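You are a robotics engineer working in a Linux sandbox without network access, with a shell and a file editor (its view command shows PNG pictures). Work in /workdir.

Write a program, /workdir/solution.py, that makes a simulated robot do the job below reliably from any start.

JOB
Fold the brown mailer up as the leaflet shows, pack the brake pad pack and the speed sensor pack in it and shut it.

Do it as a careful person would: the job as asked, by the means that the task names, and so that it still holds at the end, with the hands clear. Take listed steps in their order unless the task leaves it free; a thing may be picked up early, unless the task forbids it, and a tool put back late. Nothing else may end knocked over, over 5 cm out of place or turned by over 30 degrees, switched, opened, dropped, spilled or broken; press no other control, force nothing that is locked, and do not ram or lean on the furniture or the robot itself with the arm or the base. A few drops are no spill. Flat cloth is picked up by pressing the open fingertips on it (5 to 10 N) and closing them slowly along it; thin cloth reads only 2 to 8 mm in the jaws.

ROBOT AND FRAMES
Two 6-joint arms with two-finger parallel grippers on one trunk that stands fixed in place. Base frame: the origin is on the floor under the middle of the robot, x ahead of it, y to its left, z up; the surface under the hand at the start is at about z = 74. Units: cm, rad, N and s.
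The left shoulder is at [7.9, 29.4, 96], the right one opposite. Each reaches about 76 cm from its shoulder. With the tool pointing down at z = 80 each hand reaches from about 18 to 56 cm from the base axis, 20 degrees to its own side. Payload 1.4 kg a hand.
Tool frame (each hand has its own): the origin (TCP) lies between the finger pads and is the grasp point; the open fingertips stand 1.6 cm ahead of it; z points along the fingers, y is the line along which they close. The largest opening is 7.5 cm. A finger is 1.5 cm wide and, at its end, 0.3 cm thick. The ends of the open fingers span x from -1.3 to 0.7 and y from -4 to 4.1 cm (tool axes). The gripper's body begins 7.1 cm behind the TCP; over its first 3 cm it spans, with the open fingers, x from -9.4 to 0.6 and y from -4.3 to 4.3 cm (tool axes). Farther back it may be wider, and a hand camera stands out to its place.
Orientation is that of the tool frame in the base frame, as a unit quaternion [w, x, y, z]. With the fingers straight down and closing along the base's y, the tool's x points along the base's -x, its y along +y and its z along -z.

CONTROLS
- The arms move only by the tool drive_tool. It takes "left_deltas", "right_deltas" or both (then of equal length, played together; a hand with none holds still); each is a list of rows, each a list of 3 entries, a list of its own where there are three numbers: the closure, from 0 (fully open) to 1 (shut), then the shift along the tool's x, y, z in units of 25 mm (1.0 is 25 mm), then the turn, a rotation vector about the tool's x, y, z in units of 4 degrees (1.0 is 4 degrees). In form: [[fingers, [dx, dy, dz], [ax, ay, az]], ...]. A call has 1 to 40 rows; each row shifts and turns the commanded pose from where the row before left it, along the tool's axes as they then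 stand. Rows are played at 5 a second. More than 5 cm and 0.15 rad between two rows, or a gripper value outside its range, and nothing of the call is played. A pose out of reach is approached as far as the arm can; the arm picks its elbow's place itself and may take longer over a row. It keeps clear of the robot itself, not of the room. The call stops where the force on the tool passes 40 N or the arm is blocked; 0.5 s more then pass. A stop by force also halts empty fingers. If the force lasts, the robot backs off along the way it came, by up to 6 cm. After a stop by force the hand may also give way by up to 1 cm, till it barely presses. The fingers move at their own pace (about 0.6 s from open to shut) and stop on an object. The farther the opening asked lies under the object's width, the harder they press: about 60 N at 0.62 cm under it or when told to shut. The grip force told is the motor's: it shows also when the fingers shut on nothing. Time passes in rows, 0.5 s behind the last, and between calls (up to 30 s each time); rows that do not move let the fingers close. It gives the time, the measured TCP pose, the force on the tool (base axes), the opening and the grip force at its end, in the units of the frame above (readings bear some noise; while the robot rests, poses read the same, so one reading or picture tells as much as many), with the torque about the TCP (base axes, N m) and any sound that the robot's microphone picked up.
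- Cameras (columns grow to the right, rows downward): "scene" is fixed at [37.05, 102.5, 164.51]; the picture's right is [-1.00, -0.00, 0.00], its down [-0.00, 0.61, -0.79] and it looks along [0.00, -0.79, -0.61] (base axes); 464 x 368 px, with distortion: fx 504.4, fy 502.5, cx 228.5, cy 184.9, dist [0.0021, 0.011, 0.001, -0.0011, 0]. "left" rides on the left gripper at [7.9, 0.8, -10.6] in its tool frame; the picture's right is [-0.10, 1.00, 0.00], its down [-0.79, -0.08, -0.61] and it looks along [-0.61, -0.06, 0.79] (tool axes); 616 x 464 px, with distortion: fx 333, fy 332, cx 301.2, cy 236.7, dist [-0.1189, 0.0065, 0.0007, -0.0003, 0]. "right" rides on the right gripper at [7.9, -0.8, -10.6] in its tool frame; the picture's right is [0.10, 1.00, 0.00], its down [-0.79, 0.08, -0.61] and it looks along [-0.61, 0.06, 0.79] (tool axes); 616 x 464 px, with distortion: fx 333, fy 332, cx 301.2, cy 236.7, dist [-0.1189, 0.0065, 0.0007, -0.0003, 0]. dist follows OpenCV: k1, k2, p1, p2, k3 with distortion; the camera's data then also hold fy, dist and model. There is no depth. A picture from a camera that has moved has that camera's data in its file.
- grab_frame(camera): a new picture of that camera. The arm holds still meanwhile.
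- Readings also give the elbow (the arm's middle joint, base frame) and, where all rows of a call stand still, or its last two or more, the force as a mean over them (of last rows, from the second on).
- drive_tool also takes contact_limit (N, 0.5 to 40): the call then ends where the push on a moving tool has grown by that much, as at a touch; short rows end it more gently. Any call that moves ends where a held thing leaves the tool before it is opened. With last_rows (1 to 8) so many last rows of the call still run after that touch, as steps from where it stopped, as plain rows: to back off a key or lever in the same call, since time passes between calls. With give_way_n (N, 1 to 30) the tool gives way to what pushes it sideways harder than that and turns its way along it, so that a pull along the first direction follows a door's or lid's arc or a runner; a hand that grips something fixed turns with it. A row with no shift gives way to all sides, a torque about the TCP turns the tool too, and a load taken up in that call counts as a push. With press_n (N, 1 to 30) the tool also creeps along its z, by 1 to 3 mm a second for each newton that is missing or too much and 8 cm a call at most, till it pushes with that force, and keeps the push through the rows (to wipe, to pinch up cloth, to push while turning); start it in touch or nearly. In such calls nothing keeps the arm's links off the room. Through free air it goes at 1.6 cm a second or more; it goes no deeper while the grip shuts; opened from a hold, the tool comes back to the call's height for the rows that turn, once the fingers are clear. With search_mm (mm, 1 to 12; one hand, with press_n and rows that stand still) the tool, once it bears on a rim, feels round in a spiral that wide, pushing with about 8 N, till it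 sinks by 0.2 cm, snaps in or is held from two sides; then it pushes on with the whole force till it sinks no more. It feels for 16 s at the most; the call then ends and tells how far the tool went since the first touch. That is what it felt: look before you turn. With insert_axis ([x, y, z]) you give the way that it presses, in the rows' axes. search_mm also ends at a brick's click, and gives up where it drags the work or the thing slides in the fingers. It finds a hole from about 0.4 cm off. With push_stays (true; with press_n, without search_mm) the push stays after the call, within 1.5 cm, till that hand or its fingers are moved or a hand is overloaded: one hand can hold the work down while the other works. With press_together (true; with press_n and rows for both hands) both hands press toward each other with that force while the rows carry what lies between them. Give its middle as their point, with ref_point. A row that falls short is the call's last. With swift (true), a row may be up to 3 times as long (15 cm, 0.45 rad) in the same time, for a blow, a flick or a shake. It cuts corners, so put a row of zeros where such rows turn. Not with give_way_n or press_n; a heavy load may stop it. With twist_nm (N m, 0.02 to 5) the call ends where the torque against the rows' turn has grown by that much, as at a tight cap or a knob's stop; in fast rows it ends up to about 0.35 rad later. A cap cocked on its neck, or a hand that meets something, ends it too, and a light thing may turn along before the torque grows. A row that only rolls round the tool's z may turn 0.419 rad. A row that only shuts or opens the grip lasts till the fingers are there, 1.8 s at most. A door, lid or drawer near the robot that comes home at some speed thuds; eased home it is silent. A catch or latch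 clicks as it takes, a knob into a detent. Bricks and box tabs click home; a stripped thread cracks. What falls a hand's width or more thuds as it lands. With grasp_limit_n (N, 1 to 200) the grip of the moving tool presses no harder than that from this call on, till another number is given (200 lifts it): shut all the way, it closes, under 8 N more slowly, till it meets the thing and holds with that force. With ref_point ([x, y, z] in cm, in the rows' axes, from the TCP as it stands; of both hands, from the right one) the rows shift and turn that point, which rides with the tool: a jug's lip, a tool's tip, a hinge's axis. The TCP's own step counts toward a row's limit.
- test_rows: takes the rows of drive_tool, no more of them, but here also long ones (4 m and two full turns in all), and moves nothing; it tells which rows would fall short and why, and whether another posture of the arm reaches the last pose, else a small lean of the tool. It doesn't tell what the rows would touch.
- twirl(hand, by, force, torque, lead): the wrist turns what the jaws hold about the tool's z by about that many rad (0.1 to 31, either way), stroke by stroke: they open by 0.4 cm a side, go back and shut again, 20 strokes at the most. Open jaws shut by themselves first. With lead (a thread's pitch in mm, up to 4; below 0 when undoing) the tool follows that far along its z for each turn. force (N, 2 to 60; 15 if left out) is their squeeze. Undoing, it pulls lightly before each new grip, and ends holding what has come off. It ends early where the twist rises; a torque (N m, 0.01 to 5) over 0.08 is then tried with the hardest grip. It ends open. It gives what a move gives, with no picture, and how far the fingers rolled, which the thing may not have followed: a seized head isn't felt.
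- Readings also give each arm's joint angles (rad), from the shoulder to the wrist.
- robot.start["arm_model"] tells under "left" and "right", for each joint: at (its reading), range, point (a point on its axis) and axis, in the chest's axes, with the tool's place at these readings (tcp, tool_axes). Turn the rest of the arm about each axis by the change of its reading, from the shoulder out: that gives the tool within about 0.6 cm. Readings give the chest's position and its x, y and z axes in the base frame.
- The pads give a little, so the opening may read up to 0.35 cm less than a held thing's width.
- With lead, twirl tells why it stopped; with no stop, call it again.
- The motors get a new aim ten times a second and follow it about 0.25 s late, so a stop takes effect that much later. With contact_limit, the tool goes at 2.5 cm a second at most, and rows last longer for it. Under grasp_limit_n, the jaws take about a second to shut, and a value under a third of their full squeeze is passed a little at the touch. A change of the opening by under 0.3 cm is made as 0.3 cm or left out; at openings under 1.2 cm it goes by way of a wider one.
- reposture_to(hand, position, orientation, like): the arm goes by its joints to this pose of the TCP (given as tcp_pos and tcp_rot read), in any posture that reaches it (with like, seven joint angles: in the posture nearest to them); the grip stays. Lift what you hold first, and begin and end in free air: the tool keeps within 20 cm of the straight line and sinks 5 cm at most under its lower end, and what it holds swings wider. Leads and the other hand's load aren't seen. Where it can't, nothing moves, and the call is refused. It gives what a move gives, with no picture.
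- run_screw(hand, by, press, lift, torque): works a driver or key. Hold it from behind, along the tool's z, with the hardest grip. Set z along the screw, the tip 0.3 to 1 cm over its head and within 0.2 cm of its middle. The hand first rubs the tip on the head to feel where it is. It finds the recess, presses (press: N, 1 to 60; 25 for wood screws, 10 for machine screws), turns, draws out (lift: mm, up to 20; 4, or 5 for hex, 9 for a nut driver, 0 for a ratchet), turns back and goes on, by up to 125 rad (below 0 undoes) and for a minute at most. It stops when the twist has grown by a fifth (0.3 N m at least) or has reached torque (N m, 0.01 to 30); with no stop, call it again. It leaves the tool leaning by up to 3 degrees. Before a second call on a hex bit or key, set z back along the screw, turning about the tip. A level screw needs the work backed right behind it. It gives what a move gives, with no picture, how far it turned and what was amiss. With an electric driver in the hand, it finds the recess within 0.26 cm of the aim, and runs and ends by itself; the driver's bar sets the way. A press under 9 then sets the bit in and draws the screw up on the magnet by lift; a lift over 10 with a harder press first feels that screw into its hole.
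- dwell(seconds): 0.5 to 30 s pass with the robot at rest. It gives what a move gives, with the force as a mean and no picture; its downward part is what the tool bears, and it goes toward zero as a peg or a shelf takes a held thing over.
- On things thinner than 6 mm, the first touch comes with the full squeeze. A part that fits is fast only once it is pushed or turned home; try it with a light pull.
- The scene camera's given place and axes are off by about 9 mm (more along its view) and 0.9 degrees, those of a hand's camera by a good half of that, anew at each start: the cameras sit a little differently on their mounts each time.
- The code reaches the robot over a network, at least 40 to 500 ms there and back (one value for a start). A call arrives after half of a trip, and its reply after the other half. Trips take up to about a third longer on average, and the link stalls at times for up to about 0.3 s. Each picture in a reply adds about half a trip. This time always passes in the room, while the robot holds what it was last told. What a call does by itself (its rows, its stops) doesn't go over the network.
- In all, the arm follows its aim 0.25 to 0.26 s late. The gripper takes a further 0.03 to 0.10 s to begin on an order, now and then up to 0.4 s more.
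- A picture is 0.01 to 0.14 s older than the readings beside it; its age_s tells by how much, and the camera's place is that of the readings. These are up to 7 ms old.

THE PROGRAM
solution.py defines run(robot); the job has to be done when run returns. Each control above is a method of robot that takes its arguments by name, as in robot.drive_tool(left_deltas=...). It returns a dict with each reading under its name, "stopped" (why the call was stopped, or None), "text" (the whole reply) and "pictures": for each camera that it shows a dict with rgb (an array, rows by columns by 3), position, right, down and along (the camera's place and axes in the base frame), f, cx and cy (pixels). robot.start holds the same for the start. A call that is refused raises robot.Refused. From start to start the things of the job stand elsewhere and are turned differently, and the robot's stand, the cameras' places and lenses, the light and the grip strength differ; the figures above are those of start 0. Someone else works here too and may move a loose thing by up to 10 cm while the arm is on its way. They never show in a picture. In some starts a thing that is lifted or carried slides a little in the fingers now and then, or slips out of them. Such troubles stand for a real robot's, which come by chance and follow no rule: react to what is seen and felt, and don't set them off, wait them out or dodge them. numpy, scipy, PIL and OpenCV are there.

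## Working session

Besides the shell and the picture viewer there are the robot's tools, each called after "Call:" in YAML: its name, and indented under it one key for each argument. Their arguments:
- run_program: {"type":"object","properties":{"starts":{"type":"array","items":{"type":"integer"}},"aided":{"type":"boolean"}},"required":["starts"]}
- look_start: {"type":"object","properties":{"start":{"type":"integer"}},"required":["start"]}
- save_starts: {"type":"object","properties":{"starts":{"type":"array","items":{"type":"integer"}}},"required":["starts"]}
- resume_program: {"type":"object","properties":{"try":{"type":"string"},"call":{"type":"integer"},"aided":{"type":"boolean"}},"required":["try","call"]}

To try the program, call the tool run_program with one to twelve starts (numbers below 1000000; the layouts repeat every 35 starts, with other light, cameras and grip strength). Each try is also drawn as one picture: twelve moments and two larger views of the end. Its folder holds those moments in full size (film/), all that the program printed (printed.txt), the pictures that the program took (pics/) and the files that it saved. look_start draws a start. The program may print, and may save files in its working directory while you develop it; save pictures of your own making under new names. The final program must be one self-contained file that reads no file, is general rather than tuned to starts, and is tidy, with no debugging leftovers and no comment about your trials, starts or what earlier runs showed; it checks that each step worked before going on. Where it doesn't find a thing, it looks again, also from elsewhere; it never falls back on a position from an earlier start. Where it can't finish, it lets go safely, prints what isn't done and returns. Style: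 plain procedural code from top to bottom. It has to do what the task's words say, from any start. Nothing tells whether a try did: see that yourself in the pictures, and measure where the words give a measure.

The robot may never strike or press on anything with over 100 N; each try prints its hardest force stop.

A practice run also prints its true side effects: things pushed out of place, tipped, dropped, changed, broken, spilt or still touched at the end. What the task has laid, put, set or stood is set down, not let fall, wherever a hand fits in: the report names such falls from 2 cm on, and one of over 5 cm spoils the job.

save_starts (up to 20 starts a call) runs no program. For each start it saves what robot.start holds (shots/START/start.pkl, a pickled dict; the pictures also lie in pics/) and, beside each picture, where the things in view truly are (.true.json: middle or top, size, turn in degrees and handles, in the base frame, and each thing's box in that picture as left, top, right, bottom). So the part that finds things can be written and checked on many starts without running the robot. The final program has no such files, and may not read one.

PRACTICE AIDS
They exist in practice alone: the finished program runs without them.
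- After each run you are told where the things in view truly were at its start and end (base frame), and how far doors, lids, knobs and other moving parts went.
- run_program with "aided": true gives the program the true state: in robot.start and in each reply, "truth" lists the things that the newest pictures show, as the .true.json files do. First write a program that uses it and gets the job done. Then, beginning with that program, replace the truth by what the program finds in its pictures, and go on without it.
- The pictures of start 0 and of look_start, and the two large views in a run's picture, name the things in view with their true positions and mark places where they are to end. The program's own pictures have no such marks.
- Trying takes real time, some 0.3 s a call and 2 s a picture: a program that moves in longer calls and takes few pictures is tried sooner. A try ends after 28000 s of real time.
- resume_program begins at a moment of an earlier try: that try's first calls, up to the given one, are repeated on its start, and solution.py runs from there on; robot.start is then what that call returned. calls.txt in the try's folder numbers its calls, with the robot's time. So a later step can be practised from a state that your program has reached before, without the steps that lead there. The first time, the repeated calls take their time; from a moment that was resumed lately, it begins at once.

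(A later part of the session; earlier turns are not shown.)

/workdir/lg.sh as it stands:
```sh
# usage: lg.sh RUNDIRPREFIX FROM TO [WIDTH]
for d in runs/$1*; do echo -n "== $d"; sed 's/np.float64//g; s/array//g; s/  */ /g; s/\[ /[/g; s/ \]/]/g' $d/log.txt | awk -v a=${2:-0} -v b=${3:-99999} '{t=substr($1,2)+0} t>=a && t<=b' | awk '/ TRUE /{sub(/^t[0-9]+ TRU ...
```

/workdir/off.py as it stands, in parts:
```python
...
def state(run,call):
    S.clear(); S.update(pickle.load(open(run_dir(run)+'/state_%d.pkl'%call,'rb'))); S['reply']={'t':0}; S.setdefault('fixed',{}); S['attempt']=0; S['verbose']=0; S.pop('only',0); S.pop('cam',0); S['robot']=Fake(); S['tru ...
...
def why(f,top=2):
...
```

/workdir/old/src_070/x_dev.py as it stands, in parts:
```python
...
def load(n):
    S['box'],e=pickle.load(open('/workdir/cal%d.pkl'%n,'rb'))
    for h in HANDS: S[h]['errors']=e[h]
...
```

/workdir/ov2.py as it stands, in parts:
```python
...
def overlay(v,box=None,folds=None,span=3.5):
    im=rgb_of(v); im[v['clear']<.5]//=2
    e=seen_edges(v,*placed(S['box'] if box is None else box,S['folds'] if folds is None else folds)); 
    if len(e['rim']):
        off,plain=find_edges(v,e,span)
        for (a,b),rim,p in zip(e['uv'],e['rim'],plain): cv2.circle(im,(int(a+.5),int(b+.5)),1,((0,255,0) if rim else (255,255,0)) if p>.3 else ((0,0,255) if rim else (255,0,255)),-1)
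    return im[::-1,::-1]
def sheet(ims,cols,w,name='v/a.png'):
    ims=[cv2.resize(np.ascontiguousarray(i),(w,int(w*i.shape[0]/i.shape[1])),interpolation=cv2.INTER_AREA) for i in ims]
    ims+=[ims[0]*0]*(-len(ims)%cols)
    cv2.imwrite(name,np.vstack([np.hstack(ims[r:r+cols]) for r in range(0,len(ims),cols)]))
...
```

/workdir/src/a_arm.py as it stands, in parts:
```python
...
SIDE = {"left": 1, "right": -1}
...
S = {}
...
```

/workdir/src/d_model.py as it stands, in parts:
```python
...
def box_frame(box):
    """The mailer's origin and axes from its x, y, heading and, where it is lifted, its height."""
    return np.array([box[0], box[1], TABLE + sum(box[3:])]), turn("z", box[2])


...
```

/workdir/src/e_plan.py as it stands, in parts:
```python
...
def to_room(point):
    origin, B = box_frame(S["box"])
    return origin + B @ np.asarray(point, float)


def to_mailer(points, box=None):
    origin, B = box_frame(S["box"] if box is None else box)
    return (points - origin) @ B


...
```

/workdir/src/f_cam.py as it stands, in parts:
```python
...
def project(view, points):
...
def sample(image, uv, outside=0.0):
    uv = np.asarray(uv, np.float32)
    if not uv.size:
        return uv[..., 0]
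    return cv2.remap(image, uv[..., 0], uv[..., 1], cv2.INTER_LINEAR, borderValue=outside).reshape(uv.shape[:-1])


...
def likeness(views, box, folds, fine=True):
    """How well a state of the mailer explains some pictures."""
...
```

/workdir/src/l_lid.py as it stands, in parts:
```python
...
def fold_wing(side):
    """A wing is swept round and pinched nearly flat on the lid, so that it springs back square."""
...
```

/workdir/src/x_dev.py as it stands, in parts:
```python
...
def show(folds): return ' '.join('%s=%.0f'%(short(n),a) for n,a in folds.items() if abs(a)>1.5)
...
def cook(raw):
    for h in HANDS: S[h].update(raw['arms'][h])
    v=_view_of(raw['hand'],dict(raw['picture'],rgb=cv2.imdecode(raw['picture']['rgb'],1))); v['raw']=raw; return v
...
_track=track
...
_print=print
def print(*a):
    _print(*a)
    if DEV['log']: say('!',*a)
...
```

View /workdir/v/a.png

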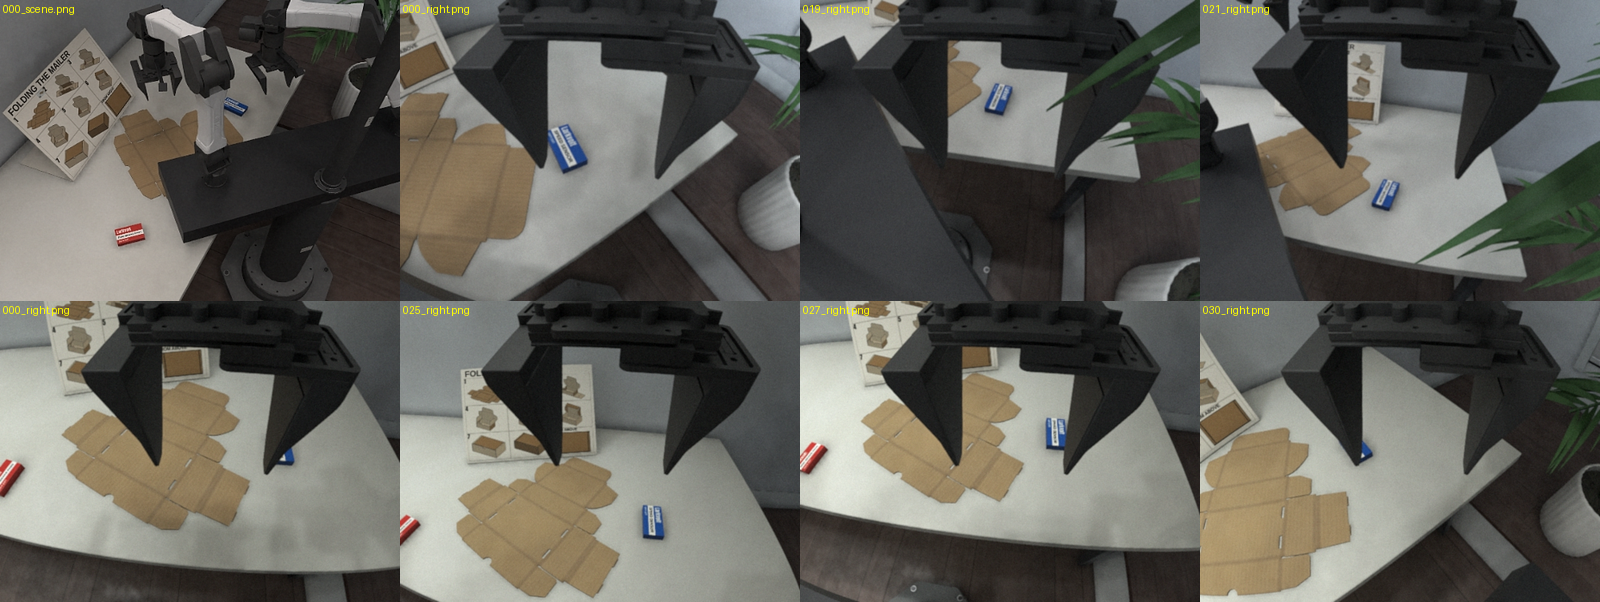

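```bash
cd /workdir; cat src/f_cam.py
```

```text
# ---------------------------------------------------------------- cameras

BRAKE, SENSOR = "brake pad pack", "speed sensor pack"
PACKS = {BRAKE: np.array([7.5, 4.8, 1.7]), SENSOR: np.array([8.5, 4.5, 1.7])}


def project(view, points):
    d = (np.asarray(points, float) - view["p"]) @ view["R"]
    depth = np.maximum(d[..., 2], 1e-3)
    x, y = d[..., 0] / depth, d[..., 1] / depth
    k1, k2, p1, p2 = view["dist"][:4]
    r2 = np.minimum(x * x + y * y, 2.6)
    k = 1 + k1 * r2 + k2 * r2 * r2
    u = view["f"] * (x * k + 2 * p1 * x * y + p2 * (r2 + 2 * x * x)) + view["cx"]
    v = view["fy"] * (y * k + p1 * (r2 + 2 * y * y) + 2 * p2 * x * y) + view["cy"]
    return np.clip(np.stack([u, v], -1), -1e4, 1e4)


def rays_through(view, uv):
    """The rays through pixels, in the camera's axes."""
    lens = np.array([[view["f"], 0, view["cx"]], [0, view["fy"], view["cy"]], [0, 0, 1.0]])
    flat = cv2.undistortPoints(np.asarray(uv, float).reshape(-1, 1, 2), lens, view["dist"])[:, 0]
    return np.c_[flat, np.ones(len(flat))]


def sample(image, uv, outside=0.0):
    uv = np.asarray(uv, np.float32)
    if not uv.size:
        return uv[..., 0]
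    return cv2.remap(image, uv[..., 0], uv[..., 1], cv2.INTER_LINEAR, borderValue=outside).reshape(uv.shape[:-1])


def mount(hand, errors):
    """The hand camera's place and axes in the tool frame."""
    along = unit([-0.609, -0.059 * SIDE[hand], 0.791])
    R = frame(along, [-0.097 * SIDE[hand], 0.995, 0.0])
    return np.array([7.9, 0.8 * SIDE[hand], -10.6]) + errors[6:9], spin(errors[9:12]) @ R


def camera_pose(view, errors):
    p, R = true_pose(view["hand"], view["q"], view["lag"], errors)
    at, axes = mount(view["hand"], errors)
    return p + R @ at, R @ axes


def arms_in(view):
    """Where the hand's own fingers and the other arm hide things in a picture."""
    hand, other = view["hand"], S[OTHER[view["hand"]]]
    at, axes = mount(hand, S[hand]["errors"])
    p, R = forward(hand, view["q"])
    own = (dict(view, p=p + R @ at, R=R @ axes), *arm_balls(hand, view["q"], view["opening"]), 0.3, LIMBS[:3])
    others = (view, *arm_balls(OTHER[hand], other["q"] + deflection(other["q"], other["errors"]), other["opening"]), 1.0, LIMBS)
    mask, angles = np.zeros(view["layers"].shape[1:], np.uint8), np.arange(8) * np.pi / 4
    for eye, centres, radii, margin, limbs in (own, others):
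        ring = np.c_[np.cos(angles), np.sin(angles)] @ eye["R"][:, :2].T
        for limb in limbs:
            limb = limb[(centres[limb] - eye["p"]) @ eye["R"][:, 2] > 3]
            if len(limb):
                uv = project(eye, centres[limb, None] + (radii[limb, None, None] + margin) * ring)
                cv2.fillConvexPoly(mask, cv2.convexHull(uv.reshape(-1, 2).astype(np.int32)), 1)
    return mask


def view_of(hand, picture):
    """A picture as layers of light, yellow and red, with the arm's posture and what the arms hide."""
    arm = S[hand]
    image = np.log(cv2.GaussianBlur(np.asarray(picture["rgb"], np.float32), (0, 0), 0.7) + 8)
    view = {"hand": hand, "q": arm["q"], "lag": arm["lag"], "opening": arm["opening"],
            "layers": np.stack([image.mean(2), image[..., 1] - image[..., 2], image[..., 0] - image[..., 1]]),
            "f": picture["f"], "fy": picture.get("fy", picture["f"]), "cx": picture["cx"], "cy": picture["cy"],
            "dist": np.array(picture.get("dist", [0.0] * 5), float)}
    coarse = view["layers"][:, ::4, ::4]
    arm["whites"].append(np.median(coarse[:, coarse[0] >= np.percentile(coarse[0], 85)], axis=1))
    view["p"], view["R"] = camera_pose(view, arm["errors"])
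    view["hidden"] = arms_in(view)
    return developed(view)


def developed(view):
    """Sets a view's colours against the table's white, and marks where it shows card."""
    whites = np.array(S[view["hand"]]["whites"])
    white = np.median(whites[whites[:, 0] > whites[:, 0].max() - 0.4], axis=0)
    light, yellow, red = view["layers"] - white[:, None, None]
    card = np.clip(yellow / 0.3, 0, 1) * ((red > -0.03) & (red < 0.65))
    paints = {BRAKE: opened((red - yellow > 0.33) & (light > -1.8), 2), SENSOR: opened((yellow < -0.25) & (red < -0.1), 2)}
    hidden = np.any([view["hidden"]] + [hull_of(largest(grown(paint, 7))) | grown(paint, 7) for paint in paints.values()], 0)
    clear = (~hidden | (cv2.erode(card, np.ones((3, 3))) > 0.6)).astype(np.float32)
    grid = np.mgrid[4:light.shape[1]:9, 4:light.shape[0]:9].reshape(2, -1).T
    votes = np.clip(3 * sample(card, grid) - 1.5, -0.5, 0.5) * sample(clear, grid)
    view["p"], view["R"] = camera_pose(view, S[view["hand"]]["errors"])
    return dict(view, light=light, yellow=yellow, red=red, card=card, paints=paints, clear=clear,
                rays=rays_through(view, grid[votes != 0]), votes=votes[votes != 0])


def look(hand):
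    """A view from a hand's camera, once its arm is at rest."""
    for _ in range(3):
        picture = listen(S["robot"].grab_frame(camera=hand))["pictures"][hand]
        p, R = forward(hand, S[hand]["q"])
        if np.linalg.norm(picture["position"] - p - R @ mount(hand, ERROR_MEAN)[0]) < 0.45:
            break
        wait(0.6)
    return view_of(hand, picture)


# ---------------------------------------------------------------- following the mailer in the pictures

def bounds_table():
    """The planes that bound the panels (owner, normal, limit), and points along their edges (owner, place, two normals)."""
    planes, edges = [], []
    for k, panel in enumerate(PANELS.values()):
        planes += [(k, *normal, 0, limit) for normal, limit in zip(panel["normals"], panel["limits"])]
        planes += [(k, 0, 0, 1, 2 * MID), (k, 0, 0, -1, 0)]
        for a, b, normal in zip(panel["corners"], np.roll(panel["corners"], -1, 0), panel["normals"]):
            count = int(np.linalg.norm(b - a) / 0.7)
            edges += [(k, *(a + (b - a) * (i + 0.5) / count), MID + face * MID, *normal, 0, 0, 0, face) for i in range(count) for face in (1, -1)]
    return np.array(planes), np.array(edges)


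PLANES, EDGES = bounds_table()
LINEAGE = np.eye(len(PANELS))
for _index, _panel in enumerate(PANELS.values()):
    if _panel["parent"]:
        LINEAGE[_index] += LINEAGE[list(PANELS).index(_panel["parent"])]
FOLDS = slice(3, 3 + len(PANELS))
ERRORS = {hand: slice(FOLDS.stop + k * len(ERROR_MEAN), FOLDS.stop + (k + 1) * len(ERROR_MEAN)) for k, hand in enumerate(HANDS)}
# How far joints and camera may be off in one picture alone, and how far an arm's errors may change between two looks.
JITTER = np.r_[0.001 + 0.5 * BACKLASH, [0.03] * 3, [0.0005] * 3]
DRIFT = np.r_[[0.0015] * 6, [0.0001] * 10, [0.05] * 3, [0.0001] * 3]


def placed(box, folds):
    """The panels' turns and shifts in the base frame."""
    origin, B = box_frame(box)
    places = list(folded(folds).values())[1:]
    return B @ np.array([R for R, _ in places]), origin + np.array([t for _, t in places]) @ B.T


def first_hits(eye, rays, R, t):
    """Which panel each ray from the eye meets first (-1: none), and at what multiple of its length."""
    owner = PLANES[:, 0].astype(int)
    normals = np.einsum("pij,pj->pi", R[owner], PLANES[:, 1:4])
    slope = (normals @ rays.T + 1e-12).astype(np.float32)
    at = (PLANES[:, 4] + ((t[owner] - eye) * normals).sum(1)).astype(np.float32)[:, None] / slope
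    spans = [(np.where(slope[owner == k] < 0, at[owner == k], 0).max(0), np.where(slope[owner == k] < 0, 1e9, at[owner == k]).min(0)) for k in range(len(R))]
    depth = np.array([np.where(enter < leave, enter, 1e9) for enter, leave in spans])
    return np.where(depth.min(0) < 1e9, depth.argmin(0), -1), depth.min(0)


def seen_edges(view, R, t):
    """The points of the panels' edges that should show in a picture."""
    owner = EDGES[:, 0].astype(int)
    points, side, face = np.einsum("nij,nkj->kni", R[owner], EDGES[:, 1:].reshape(-1, 3, 3))
    points = points + t[owner]
    rays, along, uv = points - view["p"], np.cross(side, face), project(view, points)
    out = np.cross(along, rays)
    keep = ((side * rays).sum(1) * (face * rays).sum(1) < 0) & (np.linalg.norm(out, axis=1) > 0.3 * np.linalg.norm(rays, axis=1))
    keep &= (rays @ view["R"][:, 2] > 3) & (sample(view["clear"], uv) > 0.9)
    out *= (np.sign((out * (side + face)).sum(1)) / np.linalg.norm(out, axis=1))[:, None]
    owner, points, rays, along, uv, out = [a[keep] for a in (owner, points, rays, along, uv, out)]
    pixel = rays @ view["R"][:, 2:] / view["f"]
    inside = first_hits(view["p"], rays - 0.7 * pixel * out, R, t)[0]
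    outside, beyond = first_hits(view["p"], rays + (3 * pixel + 0.1) * out, R, t)
    level = (np.abs((R[outside, :, 2] * R[owner, :, 2]).sum(1)) > 0.9) & (np.abs(((points - t[outside]) * R[outside, :, 2]).sum(1) - MID) < 0.6)
    keep = (inside == owner) & ((outside < 0) | (~level & ((beyond - 1) * np.linalg.norm(rays, axis=1) > -0.8)))
    across = (project(view, points + 0.01 * along) - uv)[:, ::-1] * [1, -1]
    across /= np.linalg.norm(across, axis=1)[:, None]
    gain = ((project(view, points + 0.01 * out) - uv) * across).sum(1)[:, None] / 0.01
    edges = dict(owner=owner, points=points, uv=uv, across=across * np.sign(gain), pull=out * np.abs(gain), rim=outside < 0)
    return {key: value[keep] for key, value in edges.items()}


def find_edges(view, edges, span):
    """How many pixels off its place each edge is found within a span, and how plain it is (0 to 1)."""
    steps = np.linspace(-1, 1, 33) * np.reshape(span, (-1, 1))
    half = np.maximum(1.5, np.reshape(span, (-1, 1)) / 16)
    inner, outer = [edges["uv"][:, None] + (steps + shift)[..., None] * edges["across"][:, None] for shift in (-half, half)]
    card, clear = sample(view["card"], inner), sample(view["clear"], 2 * outer - inner) * sample(view["clear"], inner)
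    rim = card - sample(view["card"], outer)
    shade = np.abs(sample(view["light"], inner) - sample(view["light"], outer)) * card * sample(view["card"], outer)
    plain = np.where(edges["rim"][:, None], rim, np.tanh(shade / 0.25)) * clear
    best = (plain * np.exp(-np.linspace(-1, 1, 33) ** 2)).argmax(1)[:, None]
    top, steps = np.take_along_axis(plain, best, 1), np.broadcast_to(steps, plain.shape)
    weight = np.maximum(plain - 0.6 * top, 1e-9) * (np.abs(steps - np.take_along_axis(steps, best, 1)) < 1.6 * half)
    return (weight * steps).sum(1) / weight.sum(1), np.clip(top[:, 0], 0, 1)


def likeness(views, box, folds, fine=True):
    """How well a state of the mailer explains some pictures."""
    R, t = placed(box, folds)
    total = 0.0
    for view in views:
        pick = slice(None, None, 1 if fine else 4)
        total += view["votes"][pick] @ (first_hits(view["p"], view["rays"][pick] @ view["R"].T, R, t)[0] >= 0)
        if fine:
            total += (find_edges(view, seen_edges(view, R, t), 2.5)[1] - 0.4).sum()
    return total


def belief():
    return np.r_[S["box"], [S["folds"][name] for name in PANELS], S["left"]["errors"], S["right"]["errors"]]


def believe(x, spread):
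    S.update(box=x[:3].copy(), folds={name: max(angle, -25 * ("ear" in name)) for name, angle in zip(PANELS, x[FOLDS])}, spread=spread)
    for hand in HANDS:
        S[hand]["errors"] = x[ERRORS[hand]].copy()


def slopes(view, errors, edges, box, R, t):
    """How the edges move in a picture with the mailer's pose, its folds and the arm's errors."""
    pull, points = edges["pull"], edges["points"]
    if "slopes" not in view:
        moved = [camera_pose(view, errors + 1e-4 * e) for e in np.eye(len(errors))]
        view["slopes"] = np.array([np.r_[p - view["p"], unspin(axes @ view["R"].T)] for p, axes in moved]).T / 1e-4
    hinges = t + np.einsum("kij,kj->ki", R, [panel["crease"] for panel in PANELS.values()])
    axes = np.einsum("kij,kj->ki", R, [panel["axis"] for panel in PANELS.values()])
    by_fold = np.einsum("nki,ki->nk", np.cross(points[:, None] - hinges, pull[:, None]), axes) * LINEAGE[edges["owner"]]
    by_heading = np.cross(points - box_frame(box)[0], pull)[:, 2]
    return np.c_[pull[:, :2], np.radians(np.c_[by_heading, by_fold])], -np.c_[pull, np.cross(points - view["p"], pull)] @ view["slopes"]


def fit(views, start, spread):
    """Fits the mailer and the arms' errors to the edges in some pictures, from a belief and its spread.

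    Gives the new belief, its spread, and the share of the mailer's outline that was found in its place.
    """
    size = len(start)
    prior = np.diag(np.r_[np.zeros(size), np.tile(JITTER, len(views))] ** 2)
    prior[:size, :size] = spread
    weights, change = np.linalg.inv(prior), np.zeros(len(prior))
    for shrink in (1, 0.55, 0.3, 0.15, 0.07, 0, 0):
        x = start + change[:size]
        R, t = placed(x[:3], dict(zip(PANELS, x[FOLDS])))
        rows = []
        for k, view in enumerate(views):
            own = slice(size + len(JITTER) * k, size + len(JITTER) * (k + 1))
            errors = x[ERRORS[view["hand"]]].copy()
            errors[:len(JITTER)] += change[own]
            view["p"], view["R"] = camera_pose(view, errors)
            edges = seen_edges(view, R, t)
            J = np.zeros((len(edges["rim"]), len(prior)))
            J[:, :FOLDS.stop], by_error = slopes(view, errors, edges, x[:3], R, t)
            J[:, ERRORS[view["hand"]]], J[:, own] = by_error, by_error[:, :len(JITTER)]
            span = np.maximum(shrink * np.minimum(2.5 * np.sqrt(((J @ prior) * J).sum(1)), 60), 3.5)
            off, plain = find_edges(view, edges, span)
            noise = np.hypot(np.maximum(0.7, span / 4), 0.06 * np.linalg.norm(edges["pull"], axis=1)) * np.where(edges["rim"], 1, 1.8)
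            rows.append(np.c_[off, noise, (plain > 0.3) & (edges["rim"] | (span < 8)), edges["rim"], J])
        rows = np.concatenate(rows)
        (off, noise, used, rim), J = rows[:, :4].T, rows[:, 4:]
        step = np.zeros(len(prior))
        for _ in range(4):
            w = used / (noise ** 2 + (off - J @ step) ** 2) / 4
            information = J.T @ (J * w[:, None]) + weights
            step = np.linalg.solve(information, J.T @ (w * off) - weights @ change)
        change += step
    found = (rim * used * (np.abs(off - J @ step) < 2 * noise)).sum()
    return start + change[:size], np.linalg.inv(information)[:size, :size], found / (rim.sum() + 10)


def loosened(stir, worked=()):
    """The belief's spread after the mailer may have been stirred, and some creases have been worked."""
    bends = [0.05 if name in S["fixed"] else 0.2 if name == "base" else stir * min(0.4 + S["folds"][name] / 8, 3) for name in PANELS]
    spread = S["spread"] + np.diag(np.r_[stir * np.array([0.7, 0.7, 2.5]), bends, DRIFT, DRIFT] ** 2)
    for creases in worked:
        together = 10.0 * np.isin(list(PANELS), creases)
        spread[FOLDS, FOLDS] += np.outer(together, together)
    return spread


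def fix(angles):
    """Notes creases that can no longer move."""
    S["fixed"].update(angles)
    S["folds"].update(angles)
    for name in angles:
        k = FOLDS.start + list(PANELS).index(name)
        S["spread"][k] = S["spread"][:, k] = 0


def searched(views, x):
    """The belief with the mailer wherever, near its last place, it covers the most card in some pictures."""
    x, folds = x.copy(), dict(zip(PANELS, x[FOLDS]))
    for step, reach in ((np.array([3.5, 3.5, 15]), (4, 4, 2)), (np.array([1.2, 1.2, 5]), (2, 2, 2))):
        boxes = x[:3] + step * (np.array(list(np.ndindex(*[2 * n + 1 for n in reach]))) - reach)
        x[:3] = max(boxes, key=lambda box: likeness(views, box, folds, fine=False))
    return x


def track(views, worked=None, stir=1.0):
    """Updates the belief from some pictures; each crease that was worked is sought among some angles. Says whether they fit."""
    worked = {creases: angles for creases, angles in (worked or {}).items() if creases not in S["fixed"]}
    start, spread = belief(), loosened(stir, worked)
    for lost in (False, True):
        if lost:
            for view in views:
                view["p"], view["R"] = camera_pose(view, S[view["hand"]]["errors"])
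            start, spread = searched(views, start), loosened(2.0, worked)
        x, after, share = fit(views, start, spread)
        if any(len(angles) for angles in worked.values()):
            folds = dict(zip(PANELS, x[FOLDS]))
            for creases, angles in worked.items():
                names = np.atleast_1d(creases).tolist()
                trials = [folds] + [dict(folds, **dict(zip(names, np.broadcast_to(angle, len(names))))) for angle in angles]
                folds = max(trials, key=lambda trial: likeness(views, x[:3], trial))
            x, after, share = fit(views, np.r_[x[:3], list(folds.values()), start[FOLDS.stop:]], spread)
        S["share"] = share
        if share > 0.6:
            believe(x, after)
            return True
    return False


FINGER_ENDS = np.array([[0.45, -3.9, TIP], [0.45, 3.9, TIP]])


def fit_fingers(hand, views):
    """Corrects the camera's place on a hand by where the open fingers end in its pictures, in which only they stay dark."""
    def ends_at(errors):
        return project(dict(views[0], **dict(zip("pR", mount(hand, errors)))), FINGER_ENDS).ravel()

    gray, ends = np.exp(np.percentile([view["light"] for view in views], 90, axis=0)).astype(np.float32), []
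    for u, v in ends_at(ERROR_MEAN).reshape(2, 2).astype(int):
        patch = cv2.resize(gray[v - 55:v + 75, u - 55:u + 55], None, fx=4, fy=4)
        ground, finger = np.percentile(patch, [70, 4])
        mask = cv2.morphologyEx((patch < finger + 0.45 * (ground - finger)).astype(np.uint8), cv2.MORPH_OPEN, np.ones((9, 9)))
        _, labels, stats, _ = cv2.connectedComponentsWithStats(mask)
        rows, columns = np.nonzero(labels == 1 + stats[1:, 4].argmax())
        ends += [u - 55.5 + (columns[rows < rows.min() + 10].mean() + 0.5) / 4, v - 55.5 + rows.min() / 4]
    errors, spread, J = S[hand]["errors"], S["spread"], np.zeros((4, len(S["spread"])))
    J[:, ERRORS[hand]] = np.array([ends_at(errors + 1e-4 * e) - ends_at(errors) for e in np.eye(len(errors))]).T / 1e-4
    gain = spread @ J.T @ np.linalg.inv(J @ spread @ J.T + 0.6 ** 2 * np.eye(4))
    believe(belief() + gain @ (ends - ends_at(errors)), spread - gain @ J @ spread)
```

```bash
cd /workdir; sh lg.sh 107_start2 1130 9999 200; ls runs/107_start2/obs_06[4-9]* runs/106_start3/obs*; cat ov2.py | head -40
```

```text
== runs/107_start2
t1131 obs586 r 0.74 [41.7 0. -88.7] err[-0.1 -0.2 0.9] wing-=90/93 
t1172 obs612 lr 0.91 [41.6 0. -90.5] err[-0. -0.2 -0.2] wing+=95/93 wing-=88/93  M612
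t1172 DONE fold_lid front=89 back=90 tuck=63 fe+=90 be+=90 wing+=95 outer+=90 top+=82 inner+=98 fe-=90 be-=90 wing-=88 outer-=90 top-=82 inner-=98 M612
t1172 plan right 0.43 [2. 0. 0.] tilt10 az180 
t1181 obs615 lr 0.91 [41.8 0.1 -90.3] err[0.1 -0.1 0.] wing-=89/93 
t1192 STOP row 3 (right hand): the held thing left the tool 
t1200 STOP row 1 (right hand): the held thing left the tool 
t1216 STOP row 3 (right hand): the held thing left the tool 
t1240 obs657 lr 0.93 [41.4 0.2 -91.4] err[0. -0.1 -0.1] wing-=89/93 lid=84/91  M657
t1240 plan left 1.00 [0. 0. 0.] tilt15 az90 
t1246 obs660 lr 0.84 [41.5 0.3 -91.5] err[0.1 -0. -0.2] lid=86/91 tuck=83/88 wing-=89/93 
t1260 obs666 lr 0.89 [41.5 0.3 -91.4] err[0.1 -0.1 -0.1] wing-=88/93 lid=85/91  M666
t1260 plan right 1.00 [0. 0. 0.] tilt0 az0 
t1272 obs670 lr 0.89 [41.3 0.2 -91.6] err[-0.1 -0.2 -0.3] lid=87/91 wing-=88/93 
t1292 obs677 lr 0.88 [41.5 0.2 -91.3] err[0.1 -0.2 -0.] wing-=88/93 lid=84/91  M677
t1292 plan left 1.00 [0. 0. 0.] tilt15 az90 
t1298 obs680 lr 0.84 [41.5 0.3 -91.6] err[0.1 -0.1 -0.2] lid=86/91 tuck=85/88 wing-=88/93 
t1313 obs686 lr 0.85 [41.4 0.3 -91.3] err[-0. -0.1 -0.1] wing-=88/93 lid=83/91  M686
t1313 plan right 1.00 [0. 0. 0.] tilt15 az90 
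t1321 obs689 lr 0.94 [41.3 0.1 -91.6] err[-0.1 -0.2 -0.3] lid=84/91 wing-=88/93 
t1339 obs698 lr 0.92 [41.4 0.2 -91.4] err[-0. -0.1 0.1] wing-=88/93 lid=83/91 tuck=91/89  M698
t1339 GAVE UP could not shut the lid
t1339 ! GAVE UP could not shut the lid => end [41.4 0.4 -91.5] front?=90 back?=91 lid=91 tuck=89 fe+=90 be+?=90 wing+=93 outer+=90 top+=81 inner+=98 fe-=90 be-=90 wing-=93 outer-=90 top-=84 inner-=95
runs/106_start3/obs_0722.pkl
runs/106_start3/obs_0819.pkl
runs/107_start2/obs_0657.pkl
runs/107_start2/obs_0660.pkl
runs/107_start2/obs_0666.pkl
runs/107_start2/obs_0670.pkl
runs/107_start2/obs_0677.pkl
runs/107_start2/obs_0680.pkl
runs/107_start2/obs_0686.pkl
runs/107_start2/obs_0689.pkl
runs/107_start2/obs_0698.pkl
import glob
exec(compile(''.join(open(f).read() for f in sorted(glob.glob('/workdir/src/[a-w]_*.py'))+['/workdir/src/x_dev.py']),'all','exec'))
class R0:
    def __init__(s,n): s.start=pickle.load(open('/workdir/shots/%d/start.pkl'%n,'rb'))
def survey_data(f):
    n=int(f.split('start')[1].split('/')[0]); set_up(R0(n%35 if n%35<20 else 0))
    T,raws=pickle.load(open(f,'rb')); views=[cook(r) for r in raws]
    return n,T,[developed(v) for v in views]
def rgb_of(v): return cv2.imdecode(v['raw']['picture']['rgb'],1)[...,::-1].copy()
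def overlay(v,box=None,folds=None,span=3.5):
    im=rgb_of(v); im[v['clear']<.5]//=2
    e=seen_edges(v,*placed(S['box'] if box is None else box,S['folds'] if folds is None else folds)); 
    if len(e['rim']):
        off,plain=find_edges(v,e,span)
        for (a,b),rim,p in zip(e['uv'],e['rim'],plain): cv2.circle(im,(int(a+.5),int(b+.5)),1,((0,255,0) if rim else (255,255,0)) if p>.3 else ((0,0,255) if rim else (255,0,255)),-1)
    return im[::-1,::-1]
def sheet(ims,cols,w,name='v/a.png'):
    ims=[cv2.resize(np.ascontiguousarray(i),(w,int(w*i.shape[0]/i.shape[1])),interpolation=cv2.INTER_AREA) for i in ims]
    ims+=[ims[0]*0]*(-len(ims)%cols)
    cv2.imwrite(name,np.vstack([np.hstack(ims[r:r+cols]) for r in range(0,len(ims),cols)]))
def map_rgb(M):
    l,y,r,c,seen=M; g=l+(y-r)/3
    return (np.clip(np.exp(np.stack([g-y,g,g+r],-1))*230,0,255)*seen[...,None]).astype(np.uint8)[::-1,::-1]
```

```bash
cd /workdir; cat > t.py <<'E'
exec(open('ov2.py').read())
ims=[]
for f in ('runs/107_start2/obs_0657.pkl','runs/106_start3/obs_0819.pkl'):
    d=pickle.load(open(f,'rb')); S.clear(); S.update(d['S']); S['reply']={'t':0}; S['robot']=type('R',(),{'n':0})(); S.setdefault('fixed',{})
    views=[cook(r) for r in d['raws']]
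    _track(views,d['worked'],d['stir']); print(show(S['folds']),S['share'])
    for v in views:
        im=overlay(v); uv=project(v,to_room([0,0,3])); u,w=(616-uv[0]),(464-uv[1]); u=int(np.clip(u,130,486)); w=int(np.clip(w,110,354))
        ims.append(im[w-110:w+110,u-130:u+130])
    for lid in (80,83,86,89,92): print(lid,'%.0f'%likeness(views,S['box'],dict(S['folds'],lid=lid,tuck=178-lid)),end='; ')
    print()
sheet(ims,2,650)
E
python3 t.py
```

```text
front=90 back=90 lid=84 tuck=84 fe+=90 be+=90 wing+=94 outer+=90 top+=82 inner+=98 fe-=90 be-=90 wing-=89 outer-=90 top-=82 inner-=98 0.9276595744680851Traceback (most recent call last):
  File "/workdir/t.py", line 10, in <module>
    for lid in (80,83,86,89,92): print(lid,'%.0f'%likeness(views,S['box'],dict(S['folds'],lid=lid,tuck=178-lid)),end='; ')
                                 ~~~~~^^^^^^^^^^^^^^^^^^^^^^^^^^^^^^^^^^^^^^^^^^^^^^^^^^^^^^^^^^^^^^^^^^^^^^^^^^^^^^^^^^^^
TypeError: print() got an unexpected keyword argument 'end'
```

View /workdir/v/a.png

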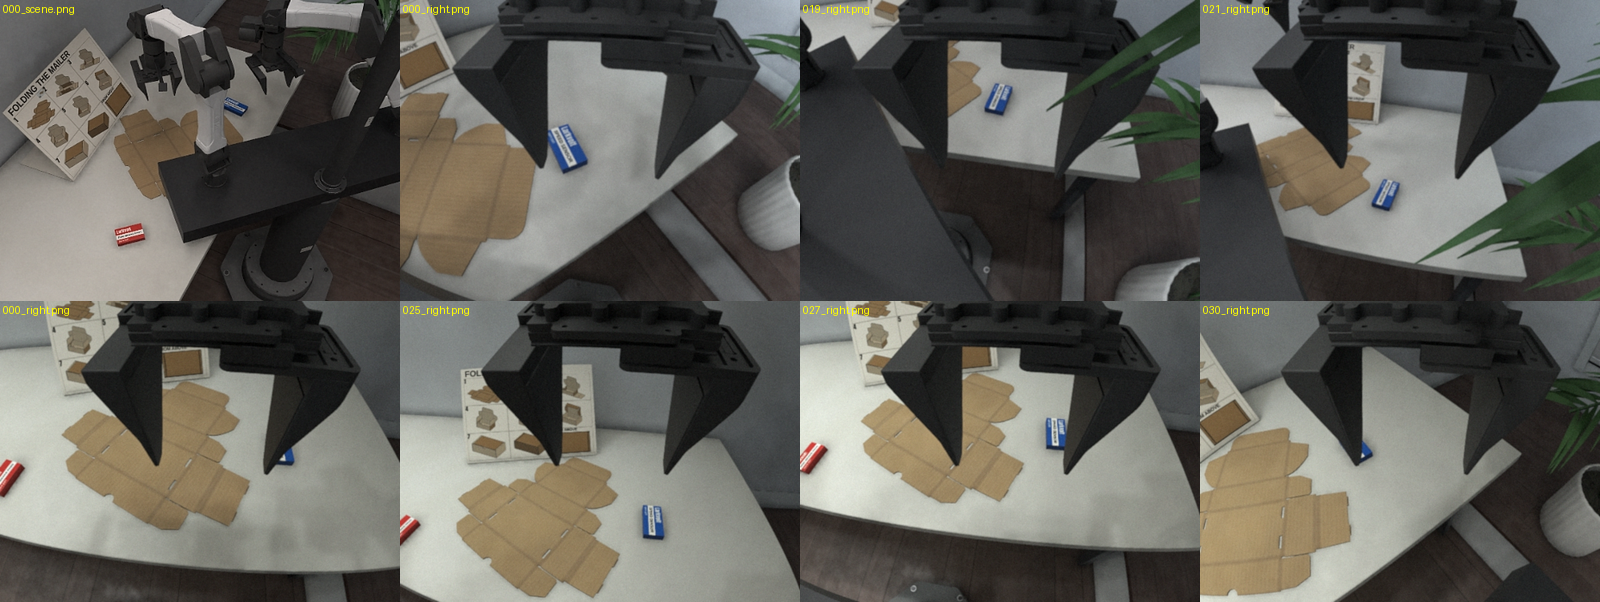

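```bash
cd /workdir; sed -i "s/print(lid,'%.0f'/_print(lid,'%.0f'/" t.py; python3 t.py
```

```text
front=90 back=90 lid=84 tuck=84 fe+=90 be+=90 wing+=94 outer+=90 top+=82 inner+=98 fe-=90 be-=90 wing-=89 outer-=90 top-=82 inner-=98 0.9276595744680851
80 193; 83 202; 86 203; 89 206; 92 215; 
front=90 back=90 lid=84 tuck=92 fe+=90 be+=90 wing+=89 outer+=90 top+=82 inner+=98 fe-=90 be-=90 wing-=87 outer-=90 top-=82 inner-=98 0.9206349206349206
80 247; 83 258; 86 254; 89 248; 92 251; 
```

View /workdir/v/a.png

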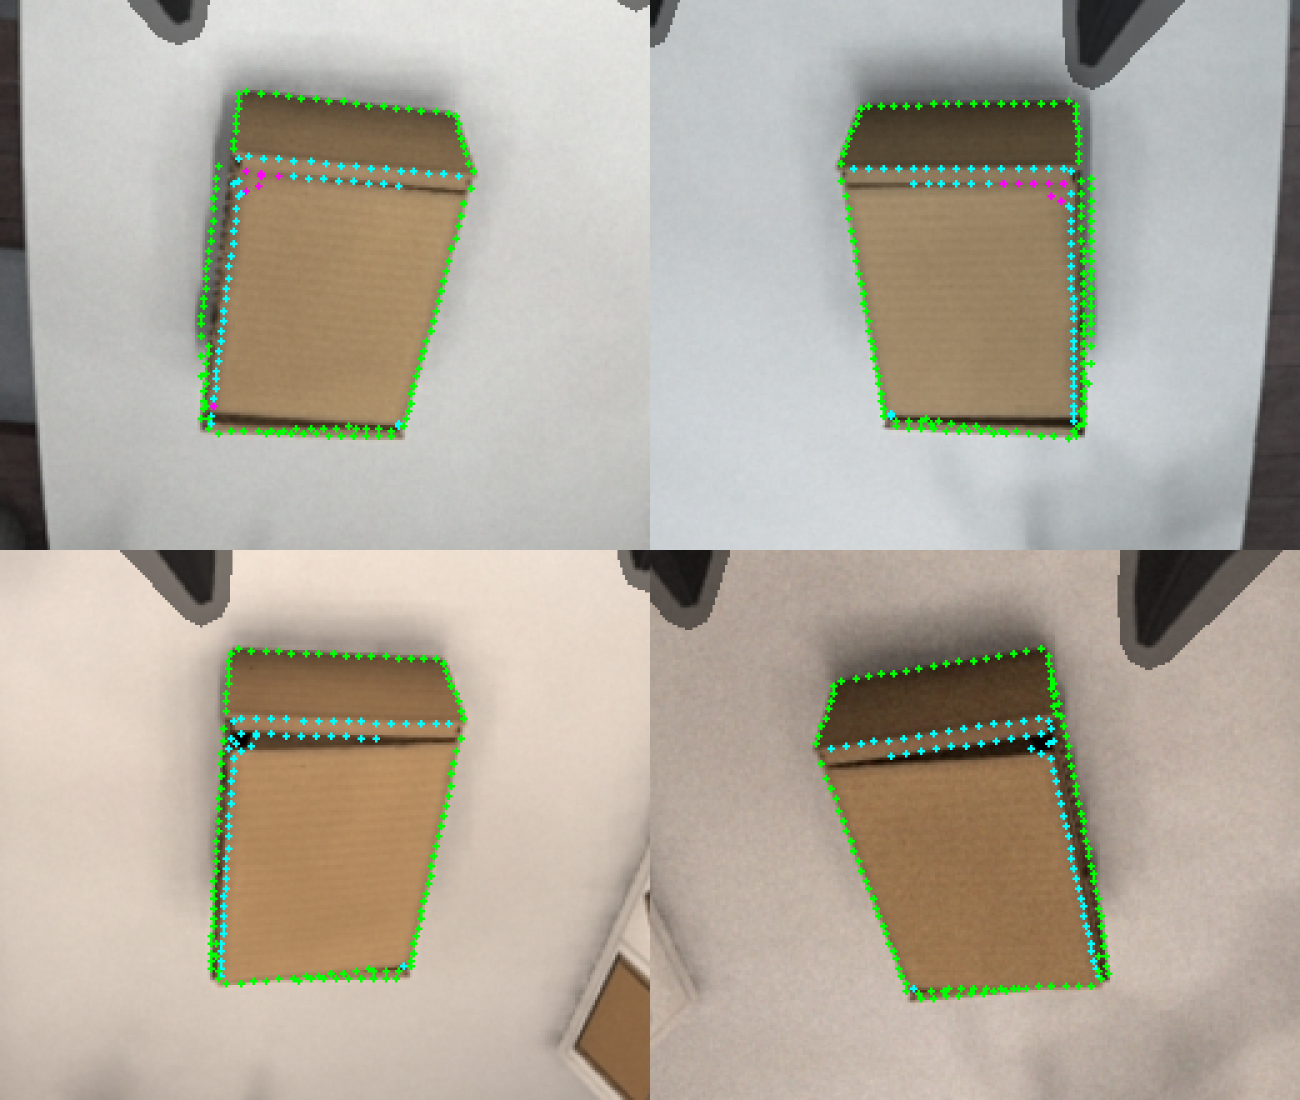

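```bash
cd /workdir; cat > t.py <<'E'
exec(open('ov2.py').read())
def lid_gap(view):
    side = np.sign(to_mailer(view["p"])[0])
    def light(x, y, z):
        origin, B = box_frame(S["box"])
        return sample(view["light"], project(view, origin + np.stack(np.broadcast_arrays(side * x, y, z), -1) @ B.T))
    y, z = np.linspace(-4.2, 4.2, 9)[:, None], np.arange(5.5, 9, 0.05)
    top, wall = np.median(light(3, y, 6 + 0 * z)), np.median(light(9.6, y, z - 4.5))
    dark = (light(8.3, y, z) < (top + wall) / 2).sum(1) * 0.05
    return dark.round(2), np.degrees(-np.polyfit(y[:, 0], dark, 1)[0]).round(1), round(top-wall,2)
for f in sorted(glob.glob('runs/107_start2/obs_06[5-9]*.pkl'))+['runs/106_start3/obs_0819.pkl']:
    d=pickle.load(open(f,'rb')); S.clear(); S.update(d['S']); S['reply']={'t':0}; S['robot']=type('R',(),{'n':0})(); S.setdefault('fixed',{})
    views=[cook(r) for r in d['raws']]
    if not d['worked']: continue
    _track(views,d['worked'],d['stir']); 
    _print(f[-8:],[lid_gap(v) for v in views])
E
python3 t.py
```

```text
0657.pkl [(array([0. , 0. , 0.2, 0.4, 0.1, 0.4, 0.5, 0.5, 0.6]), np.float64(-3.9), np.float32(0.34)), (array([0. , 0. , 0. , 0. , 0. , 0. , 0. , 0.1, 0.3]), np.float64(-1.2), np.float32(0.66))]
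0666.pkl [(array([0. , 0. , 0.2, 0.1, 0.3, 0.3, 0.5, 0.6, 0.6]), np.float64(-4.3), np.float32(0.35)), (array([0. , 0. , 0. , 0. , 0. , 0. , 0. , 0.1, 0.3]), np.float64(-1.5), np.float32(0.64))]
0677.pkl [(array([0. , 0.2, 0.3, 0.4, 0.5, 0.4, 0.4, 0.5, 0.6]), np.float64(-2.8), np.float32(0.35)), (array([0. , 0. , 0. , 0. , 0. , 0.1, 0.2, 0.3, 0.3]), np.float64(-2.8), np.float32(0.65))]
0686.pkl [(array([0. , 0. , 0.2, 0.2, 0.3, 0.3, 0.5, 0.5, 0.5]), np.float64(-3.6), np.float32(0.33)), (array([0. , 0. , 0. , 0. , 0. , 0. , 0.1, 0.2, 0.3]), np.float64(-1.9), np.float32(0.64))]
0698.pkl [(array([0.1, 0. , 0.2, 0.4, 0.4, 0.5, 0.4, 0.6, 0.5]), np.float64(-3.1), np.float32(0.34)), (array([0. , 0. , 0. , 0. , 0. , 0. , 0.1, 0.2, 0.2]), np.float64(-1.8), np.float32(0.66))]
0819.pkl [(array([1.6, 1.6, 1.4, 1.3, 1.2, 1.1, 1. , 0.9, 0.8]), np.float64(5.7), np.float32(0.31)), (array([1.6, 1.6, 1.4, 1.2, 1.1, 0.9, 0.9, 0.8, 0.7]), np.float64(7.0), np.float32(0.63))]
```

```bash
cd /workdir; cat > t.py <<'E'
exec(open('ov2.py').read())
import json
for d in sorted(glob.glob('runs/113_*')+glob.glob('runs/107_*')):
    f=sorted(glob.glob(d+'/obs_*'))[0]
    d_=pickle.load(open(f,'rb')); S.clear(); S.update(d_['S']); S['reply']={'t':0}; S['robot']=type('R',(),{'n':0})(); S.setdefault('fixed',{})
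    views=[cook(r) for r in d_['raws']]
    _print(d[5:],' '.join('%s%.1f:%.1f'%(v['hand'][0],v['q'][0]*SIDE[v['hand']],100*np.mean((v['red']<-.25)&(v['yellow']>.2))) for v in views))
E
python3 t.py; python3 - <<'E'
import pickle,numpy as np,cv2
S=pickle.load(open('/workdir/runs/107_start4/state_576.pkl','rb')); print(S['home'],S['box'])
E
cat > t.py <<'E'
exec(open('off.py').read())
state('107_start4',576); print(show(S['folds']))
why(lambda: fold_wing(-1))
E
python3 t.py
```

```text
107_start1 l-0.8:0.2 l-0.8:0.7 l-0.0:0.0 l-0.0:0.0 l0.7:0.0 l0.7:0.0 r-0.8:0.0 r-0.8:0.0 r-0.0:0.0 r-0.1:0.0 r0.7:2.7 r0.7:5.9
107_start2 l-0.8:0.4 l-0.8:0.9 l-0.0:0.0 l-0.1:0.0 l0.7:0.0 l0.7:0.0 r-0.8:0.0 r-0.8:0.0 r-0.0:0.0 r-0.0:0.0 r0.7:9.4 r0.7:7.4
107_start4 l-0.8:0.0 l-0.8:0.0 r-0.8:0.0 r-0.8:0.0 r-0.1:0.0 r-0.0:0.0 r0.7:0.0 r0.7:0.0
107_start5 l-0.8:0.1 l-0.8:0.8 l-0.0:0.0 l-0.1:0.0 l0.7:0.0 l0.7:0.0 r-0.8:0.0 r-0.8:0.0 r-0.0:0.0 r-0.1:0.0 r0.7:2.4 r0.7:3.5
113_start1 l-0.8:0.2 l-0.8:0.7 l-0.0:0.0 l-0.1:0.0 l0.2:0.0 l0.3:0.0 r-0.8:0.0 r-0.8:0.0 r-0.0:0.0 r-0.0:0.0 r0.3:1.5 r0.2:2.4
113_start13 l-0.8:0.2 l-0.8:1.6 l-0.0:0.2 l-0.1:0.1 l0.3:0.0 l0.3:0.0 r-0.8:4.7 r-0.8:7.4
113_start7 l-0.8:0.0 l-0.8:0.0 r-0.8:0.0 r-0.8:0.0 r-0.0:0.0 r-0.1:0.0 r0.3:0.0 r0.2:0.0
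[ 42. -11. -90.] [ 42.01272079 -10.72531958 -90.03078086]
front=89 back=90 tuck=66 fe+=90 be+=90 outer+=90 top+=82 inner+=98 fe-=90 be-=90 outer-=90 top-=82 inner-=98
 left -0.30 tilt90 az-10 | 8:0.4 tuck/fing; 9:-0.3 tuck/fing
 left -0.77 tilt90 az-60 | 1:0.2 wing-/fing; 2:joint0.1 q[ 0.4 -0.4  2. ]; 3:joint0.0 q[ 0.3 -0.4  2. ]; 4:joint-0.1 q[ 0.3 -0.4  2. ]; 5:joint-0.3 q[ 0.5 -0.4  2.1]; 6:joint-0.5 q[ 0.7 -0.5  2.1]; 7:joint-0.6 q[ 0.7 -0.5  2.1]; 8:joint-0.7 q[ 0.7 -0.5  2.1]; 9:joint-0.8 q[ 0.7 -0.4  2.1]; 10:joint-0.7 q[ 0.7 -0.5  2.1]; 11:joint-0.5 q[ 0.7 -0.5  2.1]; 12:joint-0.3 q[ 0.7 -0.5  2.1]; 13:joint0.5 q[ 0.7 -0.5  2. ]
 other:
 right 1.36 tilt90 az140 | 0:1.4 tuck/arm; 1:1.4 tuck/arm; 2:1.4 tuck/arm; 3:1.4 tuck/arm; 4:1.4 tuck/arm; 5:1.4 tuck/arm; 6:1.4 tuck/arm; 7:1.4 tuck/arm; 8:1.4 tuck/arm; 9:1.4 tuck/arm; 10:1.4 tuck/arm; 11:1.4 tuck/arm; 12:1.4 tuck/arm; 13:1.4 tuck/arm; 14:1.5 tuck/body; 15:1.4 tuck/arm; 16:1.4 tuck/arm
```

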